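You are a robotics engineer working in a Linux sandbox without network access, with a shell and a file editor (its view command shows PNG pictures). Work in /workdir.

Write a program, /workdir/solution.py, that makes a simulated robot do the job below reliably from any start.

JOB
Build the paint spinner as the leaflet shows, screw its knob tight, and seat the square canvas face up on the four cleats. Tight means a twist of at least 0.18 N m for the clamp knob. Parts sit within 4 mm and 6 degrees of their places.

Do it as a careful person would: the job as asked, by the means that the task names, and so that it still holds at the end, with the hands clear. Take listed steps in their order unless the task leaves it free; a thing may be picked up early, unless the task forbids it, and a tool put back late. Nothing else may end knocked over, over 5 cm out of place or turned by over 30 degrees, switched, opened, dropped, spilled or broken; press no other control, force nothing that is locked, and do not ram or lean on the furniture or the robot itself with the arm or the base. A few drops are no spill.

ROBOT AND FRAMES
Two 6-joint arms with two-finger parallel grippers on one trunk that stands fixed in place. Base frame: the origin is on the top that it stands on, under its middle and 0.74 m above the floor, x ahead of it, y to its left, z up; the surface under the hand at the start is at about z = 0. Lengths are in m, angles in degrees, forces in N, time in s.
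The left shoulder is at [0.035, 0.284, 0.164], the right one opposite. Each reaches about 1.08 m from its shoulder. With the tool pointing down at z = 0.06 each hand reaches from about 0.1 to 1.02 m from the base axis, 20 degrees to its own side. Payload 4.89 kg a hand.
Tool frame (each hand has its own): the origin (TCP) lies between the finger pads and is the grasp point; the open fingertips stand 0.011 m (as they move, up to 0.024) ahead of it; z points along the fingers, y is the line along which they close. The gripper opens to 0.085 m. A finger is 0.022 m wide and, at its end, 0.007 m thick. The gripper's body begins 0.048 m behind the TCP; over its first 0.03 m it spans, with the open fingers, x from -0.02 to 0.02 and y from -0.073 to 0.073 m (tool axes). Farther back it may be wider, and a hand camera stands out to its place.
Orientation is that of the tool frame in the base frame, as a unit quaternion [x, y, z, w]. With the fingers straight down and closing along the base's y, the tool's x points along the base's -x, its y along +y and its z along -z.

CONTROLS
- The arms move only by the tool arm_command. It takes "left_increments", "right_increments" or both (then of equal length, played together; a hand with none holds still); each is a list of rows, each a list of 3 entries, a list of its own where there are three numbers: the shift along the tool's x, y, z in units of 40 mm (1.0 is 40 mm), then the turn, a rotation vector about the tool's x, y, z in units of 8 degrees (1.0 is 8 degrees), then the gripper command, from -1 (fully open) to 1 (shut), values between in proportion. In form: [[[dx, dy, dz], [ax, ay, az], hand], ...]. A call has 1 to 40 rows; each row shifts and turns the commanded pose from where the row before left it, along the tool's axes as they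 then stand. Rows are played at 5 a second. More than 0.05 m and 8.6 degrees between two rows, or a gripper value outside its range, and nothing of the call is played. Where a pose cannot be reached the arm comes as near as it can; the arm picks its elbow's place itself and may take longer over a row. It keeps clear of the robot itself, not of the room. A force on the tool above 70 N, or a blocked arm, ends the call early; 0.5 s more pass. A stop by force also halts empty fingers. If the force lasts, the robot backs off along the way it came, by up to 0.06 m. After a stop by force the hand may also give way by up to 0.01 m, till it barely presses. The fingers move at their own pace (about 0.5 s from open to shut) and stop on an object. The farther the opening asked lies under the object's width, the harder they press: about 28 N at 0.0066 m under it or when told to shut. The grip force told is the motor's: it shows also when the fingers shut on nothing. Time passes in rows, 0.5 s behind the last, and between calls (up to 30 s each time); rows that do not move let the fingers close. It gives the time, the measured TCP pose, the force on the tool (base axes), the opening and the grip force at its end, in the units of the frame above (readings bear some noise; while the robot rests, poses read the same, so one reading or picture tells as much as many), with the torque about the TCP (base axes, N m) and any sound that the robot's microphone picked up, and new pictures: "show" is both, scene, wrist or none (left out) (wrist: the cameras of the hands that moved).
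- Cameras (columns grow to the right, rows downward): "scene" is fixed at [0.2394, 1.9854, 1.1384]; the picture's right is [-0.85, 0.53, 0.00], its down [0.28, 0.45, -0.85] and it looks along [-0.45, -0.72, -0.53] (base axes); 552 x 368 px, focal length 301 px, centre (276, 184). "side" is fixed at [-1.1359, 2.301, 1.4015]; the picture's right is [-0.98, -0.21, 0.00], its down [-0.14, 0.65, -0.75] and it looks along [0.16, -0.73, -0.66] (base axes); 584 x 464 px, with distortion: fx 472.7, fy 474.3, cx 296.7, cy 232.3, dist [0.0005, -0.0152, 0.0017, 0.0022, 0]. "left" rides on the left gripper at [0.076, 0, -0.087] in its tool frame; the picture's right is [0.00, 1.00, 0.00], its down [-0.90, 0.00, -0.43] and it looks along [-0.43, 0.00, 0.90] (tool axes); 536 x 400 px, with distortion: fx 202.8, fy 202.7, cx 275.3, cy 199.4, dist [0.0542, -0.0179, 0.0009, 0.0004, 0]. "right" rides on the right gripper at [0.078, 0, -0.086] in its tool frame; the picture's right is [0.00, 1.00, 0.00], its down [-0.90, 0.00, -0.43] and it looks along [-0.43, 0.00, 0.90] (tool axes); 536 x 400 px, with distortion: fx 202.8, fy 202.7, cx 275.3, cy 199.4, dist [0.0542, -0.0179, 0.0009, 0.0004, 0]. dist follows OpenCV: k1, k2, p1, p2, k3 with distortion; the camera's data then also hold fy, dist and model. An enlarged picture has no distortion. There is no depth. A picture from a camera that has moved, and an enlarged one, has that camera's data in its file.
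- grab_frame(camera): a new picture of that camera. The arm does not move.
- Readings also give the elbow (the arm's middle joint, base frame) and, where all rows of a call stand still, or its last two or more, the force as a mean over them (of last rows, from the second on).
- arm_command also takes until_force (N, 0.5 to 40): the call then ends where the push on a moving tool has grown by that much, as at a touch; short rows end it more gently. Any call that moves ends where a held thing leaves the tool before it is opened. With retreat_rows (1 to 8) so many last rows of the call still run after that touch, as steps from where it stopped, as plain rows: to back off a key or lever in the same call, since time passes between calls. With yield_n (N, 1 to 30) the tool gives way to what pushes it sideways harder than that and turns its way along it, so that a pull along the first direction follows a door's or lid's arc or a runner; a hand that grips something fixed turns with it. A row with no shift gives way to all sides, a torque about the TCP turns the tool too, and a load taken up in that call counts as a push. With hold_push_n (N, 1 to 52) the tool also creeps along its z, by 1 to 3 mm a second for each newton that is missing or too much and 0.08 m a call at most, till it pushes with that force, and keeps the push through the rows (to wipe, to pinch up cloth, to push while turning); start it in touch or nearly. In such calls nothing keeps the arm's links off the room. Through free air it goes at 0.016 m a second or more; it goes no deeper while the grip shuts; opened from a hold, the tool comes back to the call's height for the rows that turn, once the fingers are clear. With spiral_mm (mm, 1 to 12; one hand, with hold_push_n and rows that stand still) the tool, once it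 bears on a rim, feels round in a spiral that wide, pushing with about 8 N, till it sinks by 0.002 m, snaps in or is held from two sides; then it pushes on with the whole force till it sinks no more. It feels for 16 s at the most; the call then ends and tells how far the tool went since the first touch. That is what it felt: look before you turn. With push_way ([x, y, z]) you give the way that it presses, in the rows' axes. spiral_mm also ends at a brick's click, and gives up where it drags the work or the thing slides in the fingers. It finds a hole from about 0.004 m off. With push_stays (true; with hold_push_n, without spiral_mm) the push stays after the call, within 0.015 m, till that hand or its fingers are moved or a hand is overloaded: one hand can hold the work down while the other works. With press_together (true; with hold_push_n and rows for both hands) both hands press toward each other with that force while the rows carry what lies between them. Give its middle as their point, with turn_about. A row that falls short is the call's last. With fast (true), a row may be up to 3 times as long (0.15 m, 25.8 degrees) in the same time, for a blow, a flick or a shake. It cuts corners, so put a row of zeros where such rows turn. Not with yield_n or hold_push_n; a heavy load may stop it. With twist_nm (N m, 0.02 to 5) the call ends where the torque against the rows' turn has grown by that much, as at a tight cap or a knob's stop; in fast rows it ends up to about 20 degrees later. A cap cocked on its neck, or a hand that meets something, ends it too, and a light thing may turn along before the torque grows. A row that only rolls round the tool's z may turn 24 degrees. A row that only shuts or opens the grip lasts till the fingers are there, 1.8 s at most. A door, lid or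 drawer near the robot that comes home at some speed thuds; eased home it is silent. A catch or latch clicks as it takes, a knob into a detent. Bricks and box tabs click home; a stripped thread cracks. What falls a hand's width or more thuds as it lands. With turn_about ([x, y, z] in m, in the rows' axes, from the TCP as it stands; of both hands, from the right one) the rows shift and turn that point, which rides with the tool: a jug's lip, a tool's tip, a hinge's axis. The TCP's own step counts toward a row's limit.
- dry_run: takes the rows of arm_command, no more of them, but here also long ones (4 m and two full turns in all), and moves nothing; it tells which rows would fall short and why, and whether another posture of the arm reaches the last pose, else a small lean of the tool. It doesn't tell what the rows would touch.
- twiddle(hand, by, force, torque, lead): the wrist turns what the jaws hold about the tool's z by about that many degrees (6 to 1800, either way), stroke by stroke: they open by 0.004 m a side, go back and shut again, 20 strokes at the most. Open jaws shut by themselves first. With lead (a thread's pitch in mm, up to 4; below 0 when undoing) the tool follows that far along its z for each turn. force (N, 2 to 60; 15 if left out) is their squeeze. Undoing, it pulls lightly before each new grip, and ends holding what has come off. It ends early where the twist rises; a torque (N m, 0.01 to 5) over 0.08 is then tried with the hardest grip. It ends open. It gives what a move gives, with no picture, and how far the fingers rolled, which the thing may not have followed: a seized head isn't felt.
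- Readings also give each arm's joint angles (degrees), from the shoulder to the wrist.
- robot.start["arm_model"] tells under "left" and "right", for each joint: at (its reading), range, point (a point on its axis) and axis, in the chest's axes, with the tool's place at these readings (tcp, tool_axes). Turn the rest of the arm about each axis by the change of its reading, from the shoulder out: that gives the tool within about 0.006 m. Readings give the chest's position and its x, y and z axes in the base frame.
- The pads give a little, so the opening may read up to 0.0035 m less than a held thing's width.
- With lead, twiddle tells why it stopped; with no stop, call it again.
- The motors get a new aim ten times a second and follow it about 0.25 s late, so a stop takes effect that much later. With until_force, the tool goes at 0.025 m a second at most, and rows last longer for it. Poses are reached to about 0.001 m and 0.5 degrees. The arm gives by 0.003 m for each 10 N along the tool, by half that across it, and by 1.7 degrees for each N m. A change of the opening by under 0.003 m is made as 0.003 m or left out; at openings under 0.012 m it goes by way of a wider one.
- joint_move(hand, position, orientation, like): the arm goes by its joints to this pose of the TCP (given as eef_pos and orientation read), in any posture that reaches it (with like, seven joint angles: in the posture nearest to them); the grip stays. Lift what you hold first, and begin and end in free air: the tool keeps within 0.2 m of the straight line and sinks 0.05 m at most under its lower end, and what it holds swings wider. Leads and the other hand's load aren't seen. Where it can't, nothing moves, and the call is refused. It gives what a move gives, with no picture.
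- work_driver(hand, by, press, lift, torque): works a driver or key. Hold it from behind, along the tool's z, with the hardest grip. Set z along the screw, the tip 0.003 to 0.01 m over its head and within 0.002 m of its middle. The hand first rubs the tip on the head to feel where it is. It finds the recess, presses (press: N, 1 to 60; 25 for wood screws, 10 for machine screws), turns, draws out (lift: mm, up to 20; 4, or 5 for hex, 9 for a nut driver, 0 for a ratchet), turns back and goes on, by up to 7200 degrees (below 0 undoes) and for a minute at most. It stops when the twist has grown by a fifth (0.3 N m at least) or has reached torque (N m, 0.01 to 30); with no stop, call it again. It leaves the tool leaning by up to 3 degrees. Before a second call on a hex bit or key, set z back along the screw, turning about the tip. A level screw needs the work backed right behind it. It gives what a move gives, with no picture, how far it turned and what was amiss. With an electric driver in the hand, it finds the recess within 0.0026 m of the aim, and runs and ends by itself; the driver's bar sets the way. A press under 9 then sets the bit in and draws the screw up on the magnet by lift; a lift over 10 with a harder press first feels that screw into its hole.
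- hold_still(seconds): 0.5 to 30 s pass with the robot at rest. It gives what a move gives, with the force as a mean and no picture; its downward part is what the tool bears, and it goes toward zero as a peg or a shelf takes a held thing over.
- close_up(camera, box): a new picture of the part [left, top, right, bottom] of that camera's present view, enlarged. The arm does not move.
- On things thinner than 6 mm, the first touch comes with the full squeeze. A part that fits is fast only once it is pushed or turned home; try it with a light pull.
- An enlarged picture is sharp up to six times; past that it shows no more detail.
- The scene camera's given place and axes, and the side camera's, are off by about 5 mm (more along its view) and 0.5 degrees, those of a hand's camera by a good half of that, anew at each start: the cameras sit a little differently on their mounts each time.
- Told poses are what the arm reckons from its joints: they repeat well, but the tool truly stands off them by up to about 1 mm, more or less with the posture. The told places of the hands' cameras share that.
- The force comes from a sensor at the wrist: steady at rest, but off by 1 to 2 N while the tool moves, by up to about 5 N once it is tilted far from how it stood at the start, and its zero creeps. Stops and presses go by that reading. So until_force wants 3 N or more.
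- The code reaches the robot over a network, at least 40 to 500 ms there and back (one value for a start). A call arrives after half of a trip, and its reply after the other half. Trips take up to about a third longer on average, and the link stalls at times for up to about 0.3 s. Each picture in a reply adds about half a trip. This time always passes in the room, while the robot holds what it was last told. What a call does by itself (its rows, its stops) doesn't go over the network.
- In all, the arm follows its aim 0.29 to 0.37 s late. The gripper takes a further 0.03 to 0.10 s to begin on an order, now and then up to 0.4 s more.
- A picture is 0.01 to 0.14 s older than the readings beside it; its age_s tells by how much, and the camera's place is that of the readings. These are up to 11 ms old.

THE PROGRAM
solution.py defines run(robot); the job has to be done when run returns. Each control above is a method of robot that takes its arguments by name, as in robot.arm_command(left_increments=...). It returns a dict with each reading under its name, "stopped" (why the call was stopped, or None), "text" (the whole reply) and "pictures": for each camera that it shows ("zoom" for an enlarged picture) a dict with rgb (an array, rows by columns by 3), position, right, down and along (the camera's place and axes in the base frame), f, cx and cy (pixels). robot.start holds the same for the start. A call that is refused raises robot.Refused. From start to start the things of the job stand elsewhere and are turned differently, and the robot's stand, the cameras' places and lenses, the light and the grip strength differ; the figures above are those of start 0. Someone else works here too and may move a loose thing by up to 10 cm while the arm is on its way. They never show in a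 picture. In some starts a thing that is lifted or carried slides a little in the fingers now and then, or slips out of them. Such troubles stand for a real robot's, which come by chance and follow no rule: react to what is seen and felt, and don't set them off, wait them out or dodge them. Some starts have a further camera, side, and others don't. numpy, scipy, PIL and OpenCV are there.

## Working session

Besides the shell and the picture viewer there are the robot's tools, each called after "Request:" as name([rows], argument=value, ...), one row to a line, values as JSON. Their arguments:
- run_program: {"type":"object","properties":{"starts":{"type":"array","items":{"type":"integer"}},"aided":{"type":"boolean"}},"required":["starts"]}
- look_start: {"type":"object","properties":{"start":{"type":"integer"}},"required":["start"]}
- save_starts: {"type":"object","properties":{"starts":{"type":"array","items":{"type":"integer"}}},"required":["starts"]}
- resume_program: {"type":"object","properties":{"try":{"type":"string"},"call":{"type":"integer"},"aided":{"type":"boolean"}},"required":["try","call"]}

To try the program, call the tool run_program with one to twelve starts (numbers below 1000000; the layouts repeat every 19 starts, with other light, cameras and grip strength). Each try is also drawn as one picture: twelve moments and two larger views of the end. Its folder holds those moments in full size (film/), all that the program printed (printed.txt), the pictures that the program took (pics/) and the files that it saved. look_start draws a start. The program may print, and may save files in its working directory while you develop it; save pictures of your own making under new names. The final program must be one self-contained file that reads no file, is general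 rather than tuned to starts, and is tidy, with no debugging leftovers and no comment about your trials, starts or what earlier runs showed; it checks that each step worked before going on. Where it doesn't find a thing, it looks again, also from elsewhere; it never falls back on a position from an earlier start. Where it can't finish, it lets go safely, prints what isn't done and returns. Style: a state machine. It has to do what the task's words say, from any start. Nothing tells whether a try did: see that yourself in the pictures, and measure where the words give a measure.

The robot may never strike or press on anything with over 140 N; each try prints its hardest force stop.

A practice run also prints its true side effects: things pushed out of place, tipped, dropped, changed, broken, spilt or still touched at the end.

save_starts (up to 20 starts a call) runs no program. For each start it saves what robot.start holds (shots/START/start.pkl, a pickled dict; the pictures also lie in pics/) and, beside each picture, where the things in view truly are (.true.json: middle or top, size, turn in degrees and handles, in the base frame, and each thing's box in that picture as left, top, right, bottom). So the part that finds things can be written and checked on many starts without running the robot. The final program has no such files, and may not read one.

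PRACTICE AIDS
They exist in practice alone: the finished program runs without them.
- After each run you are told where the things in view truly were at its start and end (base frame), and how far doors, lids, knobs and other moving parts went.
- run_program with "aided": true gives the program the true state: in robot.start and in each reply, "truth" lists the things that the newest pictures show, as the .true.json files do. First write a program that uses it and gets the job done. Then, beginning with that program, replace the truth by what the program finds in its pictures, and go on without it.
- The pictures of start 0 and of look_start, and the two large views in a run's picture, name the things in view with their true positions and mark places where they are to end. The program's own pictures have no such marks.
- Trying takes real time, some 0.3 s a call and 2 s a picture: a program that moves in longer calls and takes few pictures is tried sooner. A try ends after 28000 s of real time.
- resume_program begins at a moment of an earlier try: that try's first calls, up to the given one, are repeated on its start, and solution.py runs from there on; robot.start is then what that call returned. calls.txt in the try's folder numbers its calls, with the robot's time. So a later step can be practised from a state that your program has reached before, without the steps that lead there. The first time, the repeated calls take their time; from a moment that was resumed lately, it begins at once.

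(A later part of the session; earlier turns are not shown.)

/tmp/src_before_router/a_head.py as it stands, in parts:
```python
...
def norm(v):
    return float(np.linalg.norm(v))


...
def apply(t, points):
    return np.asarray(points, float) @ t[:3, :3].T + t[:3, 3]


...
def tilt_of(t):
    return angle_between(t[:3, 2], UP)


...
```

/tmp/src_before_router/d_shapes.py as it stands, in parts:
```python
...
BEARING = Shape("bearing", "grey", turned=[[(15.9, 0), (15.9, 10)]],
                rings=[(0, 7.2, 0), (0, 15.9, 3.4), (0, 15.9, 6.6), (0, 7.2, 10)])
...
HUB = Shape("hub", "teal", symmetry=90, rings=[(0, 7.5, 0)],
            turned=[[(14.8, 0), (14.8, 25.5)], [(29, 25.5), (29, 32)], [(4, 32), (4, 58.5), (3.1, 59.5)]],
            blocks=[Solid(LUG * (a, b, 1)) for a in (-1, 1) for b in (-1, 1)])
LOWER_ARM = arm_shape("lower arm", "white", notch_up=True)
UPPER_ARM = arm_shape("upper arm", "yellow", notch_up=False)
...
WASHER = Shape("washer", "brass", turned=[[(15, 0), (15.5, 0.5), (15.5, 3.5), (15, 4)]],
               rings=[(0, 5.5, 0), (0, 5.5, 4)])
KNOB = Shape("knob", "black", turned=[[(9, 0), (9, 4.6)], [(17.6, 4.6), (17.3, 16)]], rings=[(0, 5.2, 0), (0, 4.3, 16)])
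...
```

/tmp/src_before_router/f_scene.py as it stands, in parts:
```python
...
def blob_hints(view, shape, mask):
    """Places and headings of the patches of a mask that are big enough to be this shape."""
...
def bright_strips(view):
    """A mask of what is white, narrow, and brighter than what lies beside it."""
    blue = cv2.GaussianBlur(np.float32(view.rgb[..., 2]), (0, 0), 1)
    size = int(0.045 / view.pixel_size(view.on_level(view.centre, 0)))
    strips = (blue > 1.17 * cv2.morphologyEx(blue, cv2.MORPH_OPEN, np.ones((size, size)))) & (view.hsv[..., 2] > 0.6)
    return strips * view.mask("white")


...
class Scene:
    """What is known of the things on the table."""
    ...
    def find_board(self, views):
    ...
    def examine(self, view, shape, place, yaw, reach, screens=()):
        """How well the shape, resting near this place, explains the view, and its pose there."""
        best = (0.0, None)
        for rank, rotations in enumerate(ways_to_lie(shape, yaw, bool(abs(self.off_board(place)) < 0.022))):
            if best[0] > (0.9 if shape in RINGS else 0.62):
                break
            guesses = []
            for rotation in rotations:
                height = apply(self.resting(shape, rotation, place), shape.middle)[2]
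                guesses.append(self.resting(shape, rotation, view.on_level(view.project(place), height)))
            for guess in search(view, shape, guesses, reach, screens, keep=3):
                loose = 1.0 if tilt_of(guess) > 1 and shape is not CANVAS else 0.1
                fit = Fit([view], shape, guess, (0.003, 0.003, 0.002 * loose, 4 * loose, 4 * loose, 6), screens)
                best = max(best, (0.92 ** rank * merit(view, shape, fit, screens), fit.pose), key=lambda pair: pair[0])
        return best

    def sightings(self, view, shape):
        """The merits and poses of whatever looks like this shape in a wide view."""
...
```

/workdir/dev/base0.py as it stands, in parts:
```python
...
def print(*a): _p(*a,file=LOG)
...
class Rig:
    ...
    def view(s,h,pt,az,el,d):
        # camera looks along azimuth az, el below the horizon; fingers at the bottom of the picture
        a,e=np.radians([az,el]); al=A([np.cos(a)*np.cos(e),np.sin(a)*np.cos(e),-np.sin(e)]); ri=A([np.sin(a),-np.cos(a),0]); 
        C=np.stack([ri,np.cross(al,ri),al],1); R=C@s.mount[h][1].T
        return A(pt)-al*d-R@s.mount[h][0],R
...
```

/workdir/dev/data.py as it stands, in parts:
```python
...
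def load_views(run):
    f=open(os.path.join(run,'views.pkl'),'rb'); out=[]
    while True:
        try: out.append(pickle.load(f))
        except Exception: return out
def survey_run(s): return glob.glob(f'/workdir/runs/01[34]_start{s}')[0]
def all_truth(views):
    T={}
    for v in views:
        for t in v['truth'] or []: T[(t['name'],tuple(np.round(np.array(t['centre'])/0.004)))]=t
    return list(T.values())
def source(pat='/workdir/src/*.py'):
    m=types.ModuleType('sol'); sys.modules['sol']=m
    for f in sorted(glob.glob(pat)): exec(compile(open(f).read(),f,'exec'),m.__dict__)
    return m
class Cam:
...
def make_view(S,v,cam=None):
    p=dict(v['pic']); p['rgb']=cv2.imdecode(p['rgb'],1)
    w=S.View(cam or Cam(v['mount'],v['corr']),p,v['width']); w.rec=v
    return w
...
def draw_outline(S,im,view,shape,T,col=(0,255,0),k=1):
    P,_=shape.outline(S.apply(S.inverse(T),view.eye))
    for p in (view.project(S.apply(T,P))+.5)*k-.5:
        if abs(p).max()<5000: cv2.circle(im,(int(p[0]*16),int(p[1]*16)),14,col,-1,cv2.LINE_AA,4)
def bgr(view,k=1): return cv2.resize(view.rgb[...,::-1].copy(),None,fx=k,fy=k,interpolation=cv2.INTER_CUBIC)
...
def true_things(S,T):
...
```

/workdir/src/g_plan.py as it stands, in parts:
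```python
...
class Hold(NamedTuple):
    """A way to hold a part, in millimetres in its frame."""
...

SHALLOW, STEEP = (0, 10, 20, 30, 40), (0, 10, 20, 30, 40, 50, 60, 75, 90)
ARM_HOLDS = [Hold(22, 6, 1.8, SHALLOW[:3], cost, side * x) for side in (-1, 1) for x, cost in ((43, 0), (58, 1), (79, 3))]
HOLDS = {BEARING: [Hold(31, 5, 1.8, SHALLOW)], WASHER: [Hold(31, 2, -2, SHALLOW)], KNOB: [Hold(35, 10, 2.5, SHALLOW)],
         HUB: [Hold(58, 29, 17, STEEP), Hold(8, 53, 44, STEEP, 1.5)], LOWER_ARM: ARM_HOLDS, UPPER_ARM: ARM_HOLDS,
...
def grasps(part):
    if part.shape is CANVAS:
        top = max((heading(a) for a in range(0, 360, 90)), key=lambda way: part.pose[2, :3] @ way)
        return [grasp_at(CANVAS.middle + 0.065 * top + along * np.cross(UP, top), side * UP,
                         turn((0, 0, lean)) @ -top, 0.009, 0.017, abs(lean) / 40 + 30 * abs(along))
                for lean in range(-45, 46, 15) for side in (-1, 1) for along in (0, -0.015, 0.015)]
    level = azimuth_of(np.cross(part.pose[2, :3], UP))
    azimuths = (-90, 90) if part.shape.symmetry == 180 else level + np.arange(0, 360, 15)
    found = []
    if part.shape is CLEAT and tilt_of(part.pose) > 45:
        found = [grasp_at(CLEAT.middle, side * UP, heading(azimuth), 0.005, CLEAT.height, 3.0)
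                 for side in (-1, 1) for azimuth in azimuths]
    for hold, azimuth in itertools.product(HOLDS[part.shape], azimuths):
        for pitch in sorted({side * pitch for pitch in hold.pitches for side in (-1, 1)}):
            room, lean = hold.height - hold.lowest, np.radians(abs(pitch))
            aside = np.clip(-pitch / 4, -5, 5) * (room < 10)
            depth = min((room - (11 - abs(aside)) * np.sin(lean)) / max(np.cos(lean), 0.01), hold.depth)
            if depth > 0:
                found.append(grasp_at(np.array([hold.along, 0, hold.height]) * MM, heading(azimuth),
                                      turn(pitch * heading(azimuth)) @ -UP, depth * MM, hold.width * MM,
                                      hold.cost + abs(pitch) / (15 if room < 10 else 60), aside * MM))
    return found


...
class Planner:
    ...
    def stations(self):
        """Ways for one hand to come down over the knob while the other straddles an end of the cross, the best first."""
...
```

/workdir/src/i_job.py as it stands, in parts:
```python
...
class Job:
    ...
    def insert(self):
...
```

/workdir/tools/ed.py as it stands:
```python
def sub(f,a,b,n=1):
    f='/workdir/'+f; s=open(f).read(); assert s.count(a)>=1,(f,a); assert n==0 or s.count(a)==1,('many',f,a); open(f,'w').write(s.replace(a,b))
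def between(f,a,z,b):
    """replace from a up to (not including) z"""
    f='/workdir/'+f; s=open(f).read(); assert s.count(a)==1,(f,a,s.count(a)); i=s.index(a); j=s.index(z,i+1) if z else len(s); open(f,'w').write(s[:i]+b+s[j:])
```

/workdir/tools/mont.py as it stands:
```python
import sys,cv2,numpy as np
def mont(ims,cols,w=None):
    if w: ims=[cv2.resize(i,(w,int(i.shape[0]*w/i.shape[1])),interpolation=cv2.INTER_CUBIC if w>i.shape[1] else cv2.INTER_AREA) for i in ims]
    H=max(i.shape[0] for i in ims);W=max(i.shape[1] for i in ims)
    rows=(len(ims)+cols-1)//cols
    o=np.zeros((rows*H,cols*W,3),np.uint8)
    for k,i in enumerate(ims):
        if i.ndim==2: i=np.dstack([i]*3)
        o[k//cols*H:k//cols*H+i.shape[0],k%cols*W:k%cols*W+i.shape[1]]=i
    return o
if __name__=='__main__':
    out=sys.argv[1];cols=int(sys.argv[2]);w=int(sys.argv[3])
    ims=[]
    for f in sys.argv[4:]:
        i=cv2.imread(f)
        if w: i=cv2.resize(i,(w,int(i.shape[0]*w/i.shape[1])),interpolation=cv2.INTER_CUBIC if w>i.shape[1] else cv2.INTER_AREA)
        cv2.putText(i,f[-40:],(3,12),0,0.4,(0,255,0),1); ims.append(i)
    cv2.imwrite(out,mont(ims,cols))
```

View /tmp/m.png

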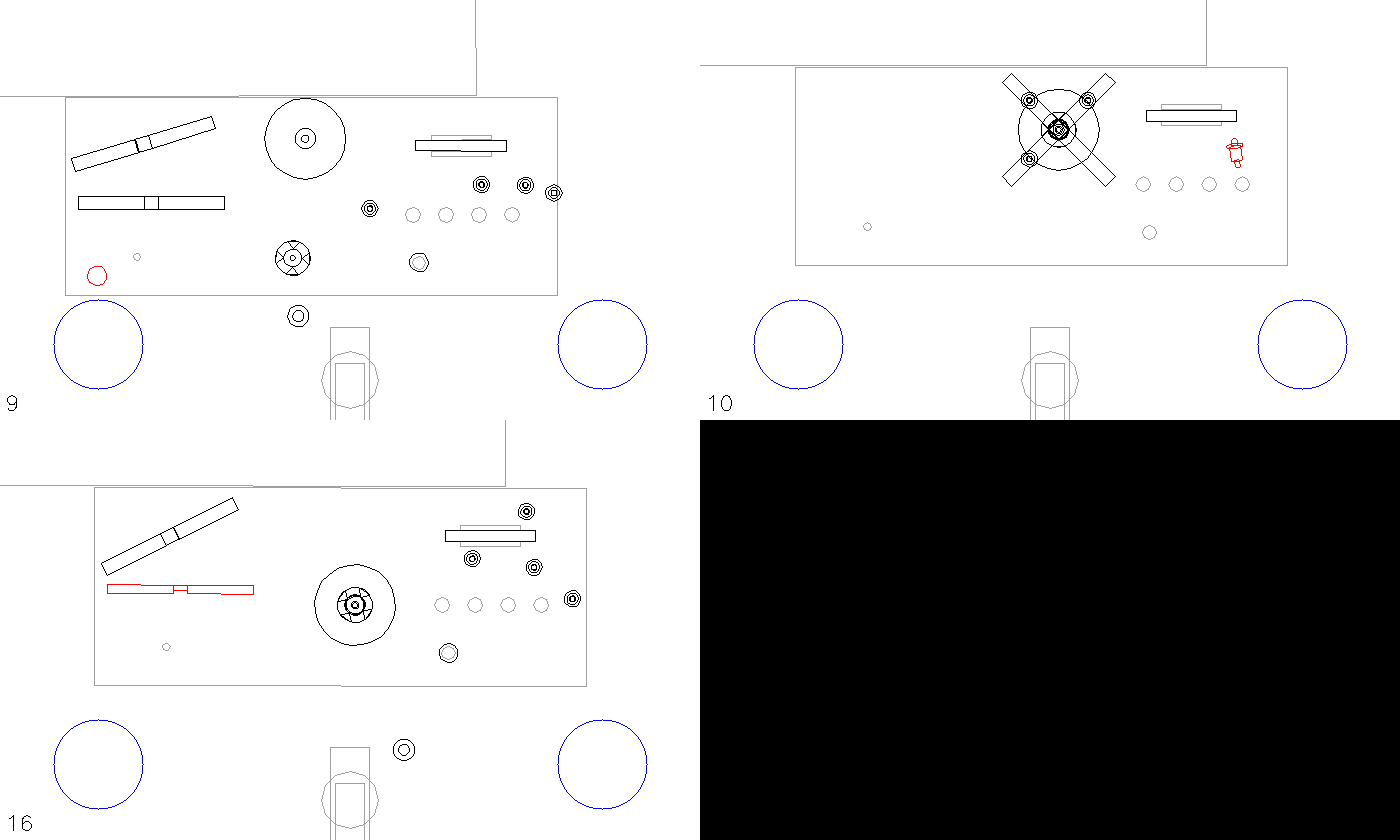

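```bash
cd /workdir && python3 - <<'E'
import json,glob
for n in range(20):
    T={}
    for f in glob.glob('shots/%d/pics/*.true.json'%n):
        d=json.load(open(f)); d=d if isinstance(d,list) else d.get('things',d)
        for t in d:
            if t.get('tilt',0)>3 and 'leaflet' not in t['name'] and 'square' not in t['name']: T[(t['name'],tuple(t['centre']))]=t['tilt']
    print(n,T)
E
cat dev/t_find.py dev/data.py dev/show.py
```

```text
0 {}
1 {}
2 {('clamp knob', (0.178, -0.237, 0.01)): 15}
3 {}
4 {}
5 {('canvas cleat', (0.312, -0.302, 0.021)): 80}
6 {}
7 {}
8 {}
9 {}
10 {('canvas cleat', (0.378, -0.308, 0.021)): 80, ('canvas cleat', (0.327, -0.439, 0.012)): 80}
11 {('thrust bearing', (0.13, -0.2, 0.011)): 26}
12 {}
13 {}
14 {('clamp knob', (0.177, -0.317, 0.01)): 14}
15 {}
16 {}
17 {('spinner hub', (0.15, 0.237, 0.027)): 59, ('canvas cleat', (0.368, -0.477, 0.012)): 80}
18 {}
19 {('canvas cleat', (0.302, -0.416, 0.021)): 80}
import sys,time,pickle; sys.path.insert(0,'/workdir/dev')
from data import *
from multiprocessing import Pool
S=source(); C=pickle.load(open('/workdir/dev/corr.pkl','rb')); cv2.setNumThreads(1)
def one(s):
    R=load_views(survey_run(s)); T=all_truth(R); TT=true_things(S,T)
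    V=[make_view(S,r,Cam(r['mount'],C[s,r['hand']] if len(sys.argv)<2 else np.eye(4))) for r in R if r['tag']=='survey']; t0=time.time()
    sc=S.Scene(); sc.find_board(V); sc.find(V,sc.parts); out=[]; mx=0
    for p in sc.parts:
        if p.pose is None: out.append((p.name,'MISSING')); continue
        t=min((t for t in TT if t.shape is p.shape),key=lambda t:np.linalg.norm(t.middle-p.middle)); d=np.linalg.norm(t.middle-p.middle); mx=max(mx,d)
        if d>0.005+0.005*(len(sys.argv)>1) or abs(S.tilt_of(p.pose)-t.truth['tilt'])>8: out.append((p.name,round(d*1e3,1),int(S.tilt_of(p.pose)),t.truth['tilt']))
    return (s,'%.1fs %.1fmm'%(time.time()-t0,mx*1e3),*out),[sc.board.pose]+[p.pose for p in sc.parts]
with Pool(2) as P: RR=P.map(one,range(19))
print(*[r[0] for r in RR])
if len(sys.argv)<2: pickle.dump([r[1] for r in RR],open('/workdir/dev/found.pkl','wb'))
"""offline access to recorded runs"""
import pickle, glob, os, sys, types
import numpy as np, cv2
np.set_printoptions(precision=4,suppress=True,linewidth=200)
def load_views(run):
    f=open(os.path.join(run,'views.pkl'),'rb'); out=[]
    while True:
        try: out.append(pickle.load(f))
        except Exception: return out
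def survey_run(s): return glob.glob(f'/workdir/runs/01[34]_start{s}')[0]
def all_truth(views):
    T={}
    for v in views:
        for t in v['truth'] or []: T[(t['name'],tuple(np.round(np.array(t['centre'])/0.004)))]=t
    return list(T.values())
def source(pat='/workdir/src/*.py'):
    m=types.ModuleType('sol'); sys.modules['sol']=m
    for f in sorted(glob.glob(pat)): exec(compile(open(f).read(),f,'exec'),m.__dict__)
    return m
class Cam:
    def __init__(s,mount,corr): s.mount=mount; s.correction=corr
def make_view(S,v,cam=None):
    p=dict(v['pic']); p['rgb']=cv2.imdecode(p['rgb'],1)
    w=S.View(cam or Cam(v['mount'],v['corr']),p,v['width']); w.rec=v
    return w
sys.path.insert(0,'/workdir/tools')
from mont import mont
def draw_solids(S,im,view,shape,T,col=(0,255,0),k=1):
    for so in shape.solids:
        P=S.apply(T,so.skin(0.02)); P=P[S.apply(S.inverse(view.pose),P)[:,2]>0.01]
        if len(P)>2: cv2.polylines(im,[cv2.convexHull(((view.project(P)+.5)*k*16-8).astype(np.int32))],True,col,1,cv2.LINE_AA,4)
def draw_outline(S,im,view,shape,T,col=(0,255,0),k=1):
    P,_=shape.outline(S.apply(S.inverse(T),view.eye))
    for p in (view.project(S.apply(T,P))+.5)*k-.5:
        if abs(p).max()<5000: cv2.circle(im,(int(p[0]*16),int(p[1]*16)),14,col,-1,cv2.LINE_AA,4)
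def bgr(view,k=1): return cv2.resize(view.rgb[...,::-1].copy(),None,fx=k,fy=k,interpolation=cv2.INTER_CUBIC)
def label(im,t,sc=0.6): cv2.putText(im,str(t),(4,int(28*sc)),0,sc,(0,0,0),3); cv2.putText(im,str(t),(4,int(28*sc)),0,sc,(0,255,0),1); return im
def ring_peaks(S,items,rs,zs,n=8,x0=0):
    """items: (view, pose, screens); strongest (r,z) rings in mm"""
    from scipy.ndimage import maximum_filter
    A=np.linspace(0,2*np.pi,90,endpoint=False); rim=np.c_[np.cos(A),np.sin(A),0*A]; tan=np.cross([0,0,1],rim)
    H=np.zeros((len(zs),len(rs))); N=H+1e-6
    for v,T in items:
        ax,ay=v.slopes(1.4)
        for i,z in enumerate(zs):
            P=S.apply(T,(rs[:,None,None]*rim+[x0,0,z])*1e-3); p=v.project(P); t=S.unit(v.project(P+1e-4*tan@T[:3,:3].T)-p)
            gx,gy=S.sample(ax,p),S.sample(ay,p)
            a=((gx*t[...,1:]-gy*t[...,:1])**2).sum(2); b=((gx*t[...,:1]+gy*t[...,1:])**2).sum(2)
            H[i]+=(a**.25-b**.25).sum(1); N[i]+=v.inside(p).sum(1)
    H/=N; I=np.argwhere(H==maximum_filter(H,(9,7))); I=sorted(I,key=lambda k:-H[tuple(k)])[:n]
    return [(round(float(rs[j]),2),round(float(zs[i]),2),round(float(H[i,j]),2)) for i,j in I]
def true_things(S,T):
    SH={'spinner foot':S.FOOT,'thrust bearing':S.BEARING,'spinner hub':S.HUB,'brass washer':S.WASHER,'clamp knob':S.KNOB,'canvas cleat':S.CLEAT,'lower arm':S.LOWER_ARM,'upper arm':S.UPPER_ARM,'square canvas':S.CANVAS}
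    out=[]
    for t in T:
        if t['name'] in SH:
            sh=SH[t['name']]; Q=S.turn((0,0,t['yaw']))
            if sh is S.CANVAS and t['tilt']>80: Q=S.turn((0,0,t['yaw']+90))@S.turn((0,-90,0))
            th=S.Thing(sh,S.pose(t['centre']-Q@sh.middle,Q)); th.truth=t; out.append(th)
    return out
"""python3 dev/show.py RUN kinds|v1,v2 [cols width] -> /tmp/m.png with fitted outlines"""
import sys; sys.path.insert(0,'/workdir/dev')
from data import *
def events(run):
    f=open(os.path.join(run,'events.pkl'),'rb'); out=[]
    while True:
        try: out.append(pickle.load(f))
        except Exception: return out
def scene_of(S,sn):
    sc=S.Scene()
    if sn['board'] is not None: sc.board.pose=sc.leaflets.pose=sn['board']; sc.room.pose=S.upright(sn['board'][:3,3])
    for p,T in zip(sc.parts,sn['poses']): p.pose=T
    sc.seats={sc.parts[k]:s for k,s in sn['seats'].items()}; sc.spinner=sn['spinner']
    return sc
def rundir(r): return glob.glob('/workdir/runs/%03d_start%s'%(int(r.split('_')[0]),r.split('_')[1]))[0]
if __name__=='__main__':
    S=source(); ims=[]; cols,w=4,400
    for a in sys.argv[1:]:
        if ':' not in a: cols,w=map(int,a.split('x')); continue
        run,sel=a.split(':'); sel=sel.split(','); R=load_views(rundir(run))
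        for e in events(rundir(run)):
            if 'v0' not in e: continue
            for i in range(e['v0'],e['v1']) or [e['v1']-1]:
                if e['kind'] in sel or str(i) in sel:
                    v=make_view(S,R[i]); im=bgr(v); sc=scene_of(S,e['after']); s0=scene_of(S,e['before'])
                    P=[sc.parts.index(p) for p in sc.seats] if e['kind']=='locate' else [e['part']] if e['part'] is not None else []
                    for k in P:
                        if sc.parts[k].pose is not None: draw_outline(S,im,v,sc.parts[k].shape,sc.parts[k].pose)
                        elif s0.parts[k].pose is not None: draw_outline(S,im,v,sc.parts[k].shape,s0.parts[k].pose,(255,0,255))
                    ims.append(label(im,'%s v%d %s %.2f'%(run,i,e['kind'],e['share'])))
    cv2.imwrite('/tmp/m.png',mont(ims,cols,w))
```

```bash
cd /workdir && PYTHONPATH=tools python3 - <<'E'
from ed import *
f='src/g_plan.py'
sub(f,"SHALLOW, STEEP = (0, 10, 20, 30, 40), (0, 10, 20, 30, 40, 50, 60, 75, 90)","SHALLOW, STEEP = (0, 10, 20, 30, 40, 50), (0, 10, 20, 30, 40, 50, 60, 75, 90, 105, 120)")
between(f,"HOLDS = {BEARING","         HUB: [","""HOLDS = {BEARING: [Hold(31, 5, 1.8, SHALLOW)], KNOB: [Hold(35, 10, 2.5, SHALLOW)],
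         WASHER: [Hold(31, 2, -2, SHALLOW), Hold(31, 3, 1.2, SHALLOW, 2)],
""")
sub(f,"aside = np.clip(-pitch / 4, -5, 5) * (room < 10)","aside = -np.sign(pitch) * np.interp(abs(pitch), (0, 20, 30, 40), (0, 5, 5.5, 8.5)) * (room < 10)")
E
export OMP_NUM_THREADS=1 OPENBLAS_NUM_THREADS=1; cat > /tmp/t.py <<'E'
import sys; sys.path.insert(0,'/workdir/dev')
from data import *
S=source(); C=pickle.load(open('/workdir/dev/corr.pkl','rb')); s=16
R=load_views(survey_run(s)); V=[make_view(S,r,Cam(r['mount'],C[s,r['hand']])) for r in R if r['tag']=='survey']
sc=S.Scene(); sc.find_board(V); ims=[]
for v in V:
    f=sc.sightings(v,S.LOWER_ARM); print([(round(a,2),(b[:3,3]*1e3).round(),int(S.tilt_of(b))) for a,b in f],[( (p*1e3).round(),round(y)) for p,y in S.blob_hints(v,S.LOWER_ARM,S.bright_strips(v)) if p[0]<.5])
    im=bgr(v); im[S.bright_strips(v)>0,0]=0
    for a,b in f: draw_outline(S,im,v,S.LOWER_ARM,b)
    if v.rec['hand']=='left': ims.append(im)
cv2.imwrite('/tmp/m.png',mont(ims,2,600))
E
python3 /tmp/t.py
```

```text
[(0.71, array([357., 282.,  19.]), 82)] [(array([345., 280.,  18.]), 90)]
[] [(array([ 69., 283.,  18.]), 97), (array([344., 280.,  18.]), 90)]
[(0.58, array([191., 320.,  10.]), 84)] [(array([-33., 320.,  18.]), 59), (array([172., 354.,  18.]), 94)]
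[(0.66, array([346., 282.,   9.]), 0), (0.67, array([346., 282.,   9.]), 0)] [(array([345., 224.,  18.]), 90), (array([345., 337.,  18.]), 90)]
[] [(array([ 449., -185.,   18.]), 90)]
[] [(array([-150., -151.,   18.]), 124), (array([  70., -279.,   18.]), 81)]
[] [(array([ -35., -323.,   18.]), 110)]
[(0.48, array([ 433., -277.,   20.]), 88)] [(array([ 455., -284.,   18.]), 91)]
```

View /tmp/m.png

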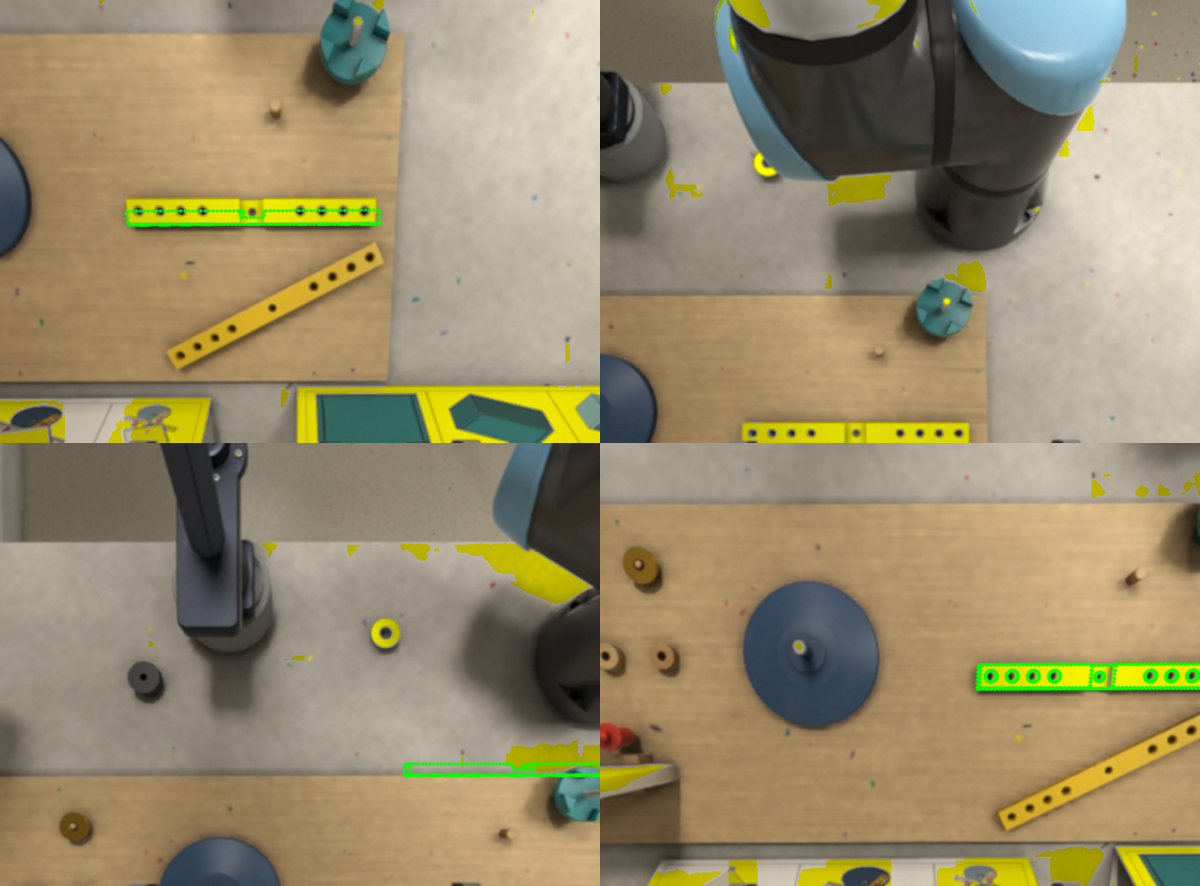

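```bash
cd /workdir && export OMP_NUM_THREADS=1 OPENBLAS_NUM_THREADS=1; cat > /tmp/t.py <<'E'
import sys; sys.path.insert(0,'/workdir/dev')
from data import *
S=source(); C=pickle.load(open('/workdir/dev/corr.pkl','rb'))
w=S.ways_to_lie; S.ways_to_lie=lambda *a: w(*a)[:1]
for s in range(19):
    R=load_views(survey_run(s)); V=[make_view(S,r,Cam(r['mount'],C[s,r['hand']])) for r in R if r['tag']=='survey']; TT=true_things(S,all_truth(R))
    sc=S.Scene(); sc.find_board(V); o=[]
    for sh in(S.LOWER_ARM,S.UPPER_ARM):
        t=[t for t in TT if t.shape is sh][0]
        o.append(' '.join('%d:%.2f/%d'%(k,a,S.norm(S.apply(b,sh.middle)-t.middle)*1e3) for k,v in enumerate(V) for a,b in sc.sightings(v,sh)))
    print(s,o)
E
python3 /tmp/t.py; grep -n -B8 -A12 "slipped" runs/027_start7/log.txt | cut -c1-260 | head -50; grep -l slipped runs/*/log.txt
```

```text
0 ['0:0.71/1 0:0.71/1 3:0.72/1 3:0.72/1 7:0.39/545 7:0.77/0', '0:0.79/0 3:0.81/1 7:0.70/0']
1 ['0:0.76/0 3:0.76/0 7:0.73/0', '0:0.80/1 3:0.77/0 7:0.67/1']
2 ['0:0.75/0 1:0.84/0 1:0.84/0 2:0.38/160 3:0.56/0 3:0.38/630', '0:0.88/0 3:0.63/1']
3 ['0:0.56/1 1:0.71/1 2:0.72/0 3:0.64/1', '0:0.65/1 3:0.79/0']
4 ['0:0.69/0 1:0.70/0', '0:0.78/1 3:0.80/0']
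5 ['0:0.70/1 1:0.85/1 2:0.84/1 2:0.84/1 3:0.74/1 3:0.74/1 6:0.51/1', '0:0.81/1 3:0.88/1']
6 ['0:0.75/1 0:0.75/1 1:0.84/1 3:0.84/1', '0:0.85/1 3:0.78/2']
7 ['0:0.70/1 1:0.84/0 2:0.82/1 2:0.82/1 3:0.73/2 3:0.73/2', '0:0.84/1 3:0.84/3 7:0.40/23']
8 ['0:0.71/1 1:0.76/0 3:0.57/1', '0:0.83/1 3:0.61/0']
9 ['0:0.61/0 0:0.61/0 1:0.74/0 2:0.75/1 3:0.66/1 3:0.38/536 4:0.39/442', '0:0.77/0 3:0.78/0']
10 ['0:0.70/0 1:0.78/1 3:0.69/1', '0:0.78/1 3:0.86/2']
11 ['0:0.75/0 1:0.83/0 2:0.84/1 3:0.77/0 3:0.78/1 7:0.43/671', '0:0.85/0 3:0.87/0 7:0.81/0']
12 ['0:0.72/1 1:0.78/1 3:0.73/0 3:0.73/0', '0:0.79/1 3:0.87/0']
13 ['0:0.73/0 0:0.73/0 3:0.80/1', '0:0.80/0 3:0.88/1']
14 ['0:0.60/2 1:0.71/3 3:0.71/1 7:0.41/20 7:0.39/602', '0:0.74/0 3:0.75/0 7:0.76/0']
15 ['0:0.66/0 0:0.65/0 1:0.79/0 1:0.79/0 4:0.41/442', '0:0.75/1 3:0.85/0']
16 ['0:0.59/1 3:0.66/2 3:0.67/2', '0:0.70/2 3:0.70/1']
17 ['0:0.74/0 3:0.76/0 7:0.51/2', '0:0.79/0 3:0.81/1 7:0.59/2']
18 ['0:0.79/1 1:0.83/1 2:0.47/0 3:0.81/0', '0:0.83/0 3:0.79/0']
14-APPROACH bearing #52 t128 cpu28
15-    inspect v22 sh 0.75 True bearing [125.3 294.3   9.2] t16 y180 | err [ 1.3 -0.7  0.2] t17 y-46.0 
16-GRASP bearing #55 t134 cpu28
17-  #57 arm_com right {'until_force': 5} [0.1204, 0.2925, 0.0312] F [-0.7, -0.7, 0.3] w 0.0492  
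18-  #59 arm_com right {'until_force': 12} [0.12, 0.2828, 0.0704] F [-0.5, 0.3, -0.3] w 0.032  
19-CARRY bearing #59 t143 cpu28
20-    gauge v23 sh 0.83  bearing [124.4 285.3  48.6] t16 y180 | err [ 0.4 -0.7 -0.4] t17 y-46.0 d [-0.8 -0.2  0.2] r [-0.1 -0.7  0. ] w 32.0
21-  #61 arm_com right {} [0.1603, 0.2405, 0.13] F [-1.1, 0.2, 0.9] w 0.0 stopped in row 7 (right hand): the held thing left the tool; the commanded pose is now the measured one 
22:TROUBLE carry the bearing slipped out of the fingers
23-RECOVER bearing #61 t145 cpu28
24-  #62 hold_st right {'seconds': 1.0} [0.1602, 0.2405, 0.1301] F [-1.2, 0.1, 1.1] w 0.0  
25-PLAN bearing #62 t147 cpu28
26-SURVEY bearing #62 t147 cpu28
27-     [('bearing', ([100, 291, 5], 0)), ('hub', ([156, 204, 39], 0)), ('lower arm', ([295, 280, 15], 0)), ('upper arm', ([381, 263, 15], 0)), ('washer', ([196, -166, 19], 0)), ('knob', ([-10, -122, 8], 0)), ('cleat', ([321, -242, 33], 0)), ('cleat', ([294, -
28-PLAN bearing #83 t193 cpu43
29-    plan right  cost 3.4+1.0 lean 19/20 w 31 [ 76.  36. 101. 157.  90.  -0.] [ 52.  11. 136. 165.  97.  19.]
30-APPROACH bearing #83 t193 cpu44
31-    inspect v32 sh 0.81 True bearing [100.6 289.2   5. ] t0 y-0 
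32-GRASP bearing #87 t222 cpu45
33-  #89 arm_com right {'until_force': 5} [0.0997, 0.2867, 0.0279] F [-0.7, -0.4, -0.2] w 0.0492  
34-  #91 arm_com right {'until_force': 12} [0.0996, 0.2863, 0.0618] F [-0.5, 0.5, -0.6] w 0.0296  
runs/027_start7/log.txt
```

```bash
cd /workdir && PYTHONPATH=tools python3 - <<'E'
from ed import *
f='src/f_scene.py'
sub(f,"""        best = (0.0, None)
        for rank, rotations""","""        best, doubt = (0.0, None), 0.55 if shape in (LOWER_ARM, UPPER_ARM) else 0.92
        for rank, rotations""")
sub(f,"(0.92 ** rank * merit","(doubt ** rank * merit")
E
export OMP_NUM_THREADS=1 OPENBLAS_NUM_THREADS=1; python3 dev/t_find.py; (python3 dev/sim.py 9,10,16,100-159 > /tmp/sim1.txt 2>&1 &) ; sleep 420; cat /tmp/sim1.txt
```

```text
(0, '13.3s 1.3mm') (1, '11.2s 1.1mm') (2, '13.1s 1.8mm') (3, '15.1s 1.7mm') (4, '10.1s 1.8mm') (5, '12.7s 2.1mm') (6, '13.8s 3.3mm') (7, '15.5s 7.1mm', ('bearing', np.float64(7.1), 0, 17)) (8, '13.7s 1.8mm') (9, '11.7s 1.2mm') (10, '13.2s 2.2mm') (11, '15.4s 1.4mm') (12, '11.1s 2.0mm') (13, '13.7s 2.1mm') (14, '13.4s 3.0mm') (15, '15.9s 1.4mm') (16, '13.4s 2.7mm') (17, '14.4s 1.6mm') (18, '14.9s 1.5mm')
10 ok t579 cpu18 ['detour cleat'] grasp/cleat/hand:0 carry//joint_move:0 finish//joint_move:0
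102 ok t574 cpu12  grasp/cleat/hand:-5
104 ok t592 cpu21 ['detour cleat'] set_aside/cleat/hand:-3
107 ok t561 cpu16  carry//joint_move:0 approach//joint_move:0
111 ok t642 cpu21 ['detour cleat x2'] set_aside/cleat/hand:-3 grasp/cleat/hand:0 carry//joint_move:0 finish//joint_move:0
113 FAIL t624 cpu14 ['canvas INSERT: the right arm cannot reach its pose', 'canvas PLAN: there is no way to take hold of the canvas x3'] 
114 ok t582 cpu16 ['detour cleat'] set_aside/cleat/hand:-3 grasp/cleat/hand:0
115 ok t544 cpu13  carry//joint_move:0 insert/canvas/self:-12 finish//self:-9 finish//joint_move:0
118 FAIL t186 cpu11 ['hub PLAN: there is no way to take hold of the hub x4'] 
121 FAIL t291 cpu30 ['knob PLAN: there is no way to take hold of the knob x4'] 
122 ok t587 cpu19 ['detour cleat'] grasp/cleat/hand:0
124 ok t590 cpu16 ['detour knob'] set_aside/knob/hand:-1 grasp/knob/hand:-1 carry//joint_move:0 finish//joint_move:0
127 ok t621 cpu16  carry//joint_move:0 approach//joint_move:0
128 ok t593 cpu16 ['detour knob'] set_aside/knob/hand:-2 grasp/knob/hand:-2
129 ok t578 cpu32 ['canvas CARRY: there is no free way to the spinner for both hands x2'] insert/canvas/hand:-9
130 ok t563 cpu14  grasp/cleat/hand:0
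131 FAIL t520 cpu31 ['cleat PLAN: there is no way to take hold of the cleat x4'] 
132 FAIL t255 cpu12 ['upper arm PLAN: there is no way to take hold of the upper arm x4'] 
133 ok t570 cpu20  grasp/hub/hand:0 carry//joint_move:0 finish//joint_move:0
134 ok t584 cpu17 ['detour cleat'] grasp/cleat/hand:0
136 FAIL t530 cpu33 ['cleat PLAN: there is no way to take hold of the cleat x4'] 
137 FAIL t519 cpu28 ['cleat PLAN: there is no way to take hold of the cleat x4'] 
139 ok t548 cpu14  grasp/cleat/hand:0
140 ok t575 cpu23 ['detour cleat'] set_aside/cleat/hand:-3
```

```bash
cd /workdir && sleep 150; tail -n +25 /tmp/sim1.txt; export OMP_NUM_THREADS=1 OPENBLAS_NUM_THREADS=1; cd dev; python3 why.py 118,121,131,132,136,137
```

```text
145 FAIL t518 cpu30 ['cleat PLAN: there is no way to take hold of the cleat x4'] 
147 ok t568 cpu16  carry//joint_move:0 insert/canvas/hand:-18 finish//joint_move:0
148 FAIL t414 cpu33 ['cleat PLAN: there is no way to take hold of the cleat x4'] 
152 FAIL t156 cpu18 ['bearing PLAN: there is no way to take hold of the bearing x4'] 
clean 35 of 63 time,cpu [560.3143  15.1714]
== 118 plan hub [193. 373.  37.] tilt 59 [array([-75., -22.,  80.,  58.,  90., -15.]), array([ 42.,  12., 110., 122.,  90.,  12.])]
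   left ['loose x3 2', 'PICK x16 55', 'self hand-sh x37 28', 'noik x334 0', 'fixed x14 1', 'link x4 -14', 'self hand-base x8 28']
   right ['loose x3 2', 'PICK x30 280', 'link x184 8', 'noik x148 0', 'fixed x44 1', 'other hand-base x7 24']
== 121 plan knob [157. -32.  12.] tilt 0 [array([ 47.,  12., 102., 113.,  90., -23.]), array([-75., -18.,  50.,  32.,  90., -15.])]
   left ['noik x15 0', 'fixed x131 1', 'loose x114 3', 'link x4 6']
   right ['fixed x120 1', 'loose x112 3', 'link x4 6', 'noik x28 0']
== 131 plan cleat [ 481. -300.   20.] tilt 80 [array([ 46.,   6., 106., 112.,  90.,  -9.]), array([-25., -22.,  80.,  58.,  90., -15.])]
   left ['noik x95 0', 'approach x2 272', 'loose x237 -0', 'fixed x4 1']
   right ['PICK x7 240', 'loose x178 2', 'fixed x57 1', 'noik x96 0']
== 132 plan upper arm [458. 352.  15.] tilt 0 [array([ 49.,  10., 104., 110.,  99., -60.]), array([-25., -22.,  80.,  58.,  90., -15.])]
   left ['loose x60 3']
   right ['loose x44 3', 'noik x16 0']
== 136 plan cleat [ 334. -267.   20.] tilt 80 [array([-25., -22.,  80.,  58.,  90., -15.]), array([ 41., -18., 127., 109.,  90., -39.])]
   left ['fixed x95 -1', 'loose x211 3', 'noik x30 0', 'link x2 1']
   right ['fixed x45 -5', 'noik x71 0', 'loose x222 3']
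== 137 plan cleat [ 388. -257.   20.] tilt 80 [array([-25., -22.,  80.,  58.,  90., -15.]), array([ 30.,   3., 109., 112.,  90.,  10.])]
   left ['loose x126 3', 'fixed x72 -2', 'noik x140 0']
   right ['loose x240 2', 'fixed x22 -3', 'noik x76 0']
```

View /tmp/m.png

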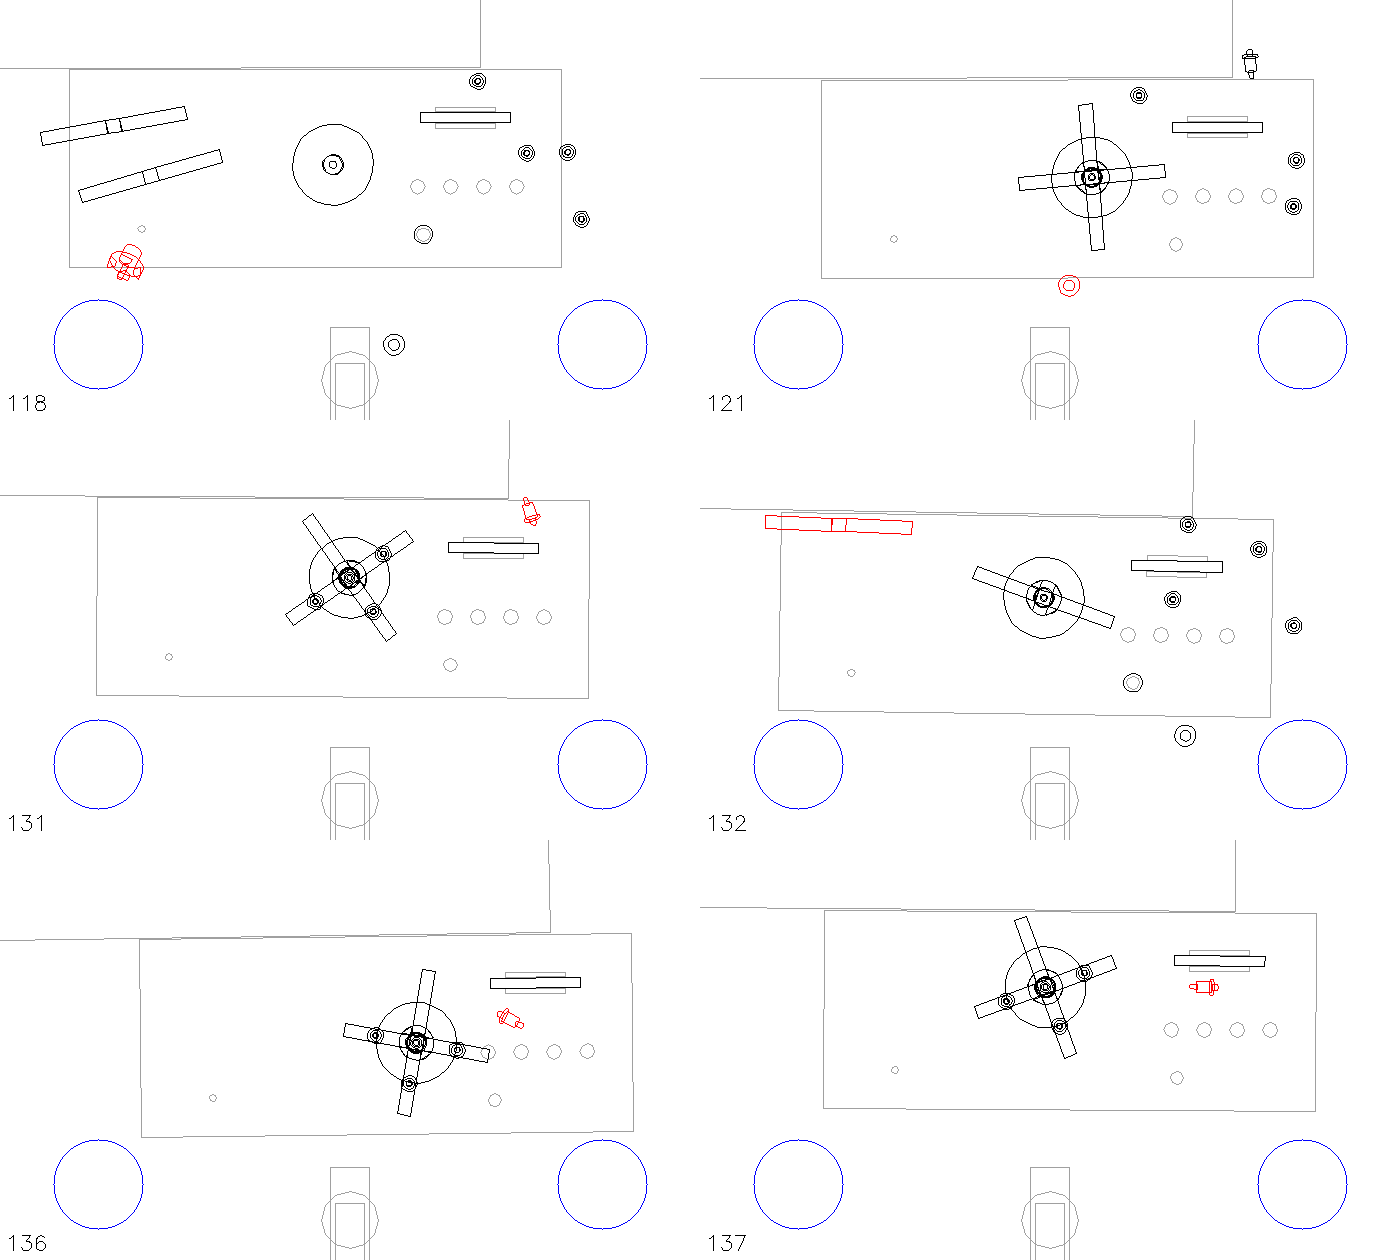

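```bash
cd /workdir
export OMP_NUM_THREADS=1 OPENBLAS_NUM_THREADS=1; grep -n -B12 -A6 "locate v32" runs/027_start5/log.txt | cut -c1-200; python3 dev/show.py 27_5:28,29,32 3x500
```

```text
37-    locate v29 sh 0.72  foot [270.7 -30.3  37. ] t0 y40 | err [-0.3  0.7  0. ] t0 y163.0 
38-    is_seated v29 sh 0.77 True hub [270.9 -30.7  72.3] t0 y39 | err [-0.1  0.3 -0.7] t0 y38.0 
39-PLAN lower arm #86 t214 cpu23
40-    plan right  cost 0.5+0.0 lean 0/0 w 22 [ 59.  38.  86. 124.  90. -31.] [ 44.  -3. 132. 129.  90.   4.]
41-APPROACH lower arm #86 t214 cpu24
42-    inspect v30 sh 0.65 True lower arm [294.9 281.4  15. ] t0 y90 | err [-0.1  1.4  0. ] t0 y-90.0 
43-GRASP lower arm #90 t230 cpu24
44-  #93 arm_com right {'until_force': 5} [0.2947, 0.2379, 0.0339] F [0.2, 0.3, 0.1] w 0.0408  
45-  #95 arm_com right {'until_force': 12} [0.2948, 0.2384, 0.0745] F [0.1, 0.0, -1.4] w 0.0219  
46-CARRY lower arm #95 t241 cpu24
47-    gauge v31 sh 0.78  lower arm [295.3 280.6  56. ] t0 y90 | err [ 0.3 -0.4  1. ] t0 y-90.0 d [ 1.4 -0.2 -0.5] r [-0.  -0.1  0.3] w 21.9
48-INSERT lower arm #97 t246 cpu24
49:    locate v32 sh 0.21 EXC hub None 
50-TROUBLE insert the spinner is not where it was
51-RECOVER lower arm #98 t246 cpu24
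52-  #99 hold_st right {'seconds': 1.0} [0.2363, -0.0566, 0.1685] F [0.2, 0.8, -0.4] w 0.0219  
53-SURVEY lower arm #99 t249 cpu24
54-     [('lower arm', ([462, -379, 342], 0)), ('upper arm', ([353, 281, 15], 0)), ('washer', ([196, -165, 19], 0)), ('knob', ([86, -63, 8], 0)), ('cleat', ([293, -394, 33], 0)), ('cleat', ([465, -274
55-CARRY lower arm #118 t291 cpu30
```

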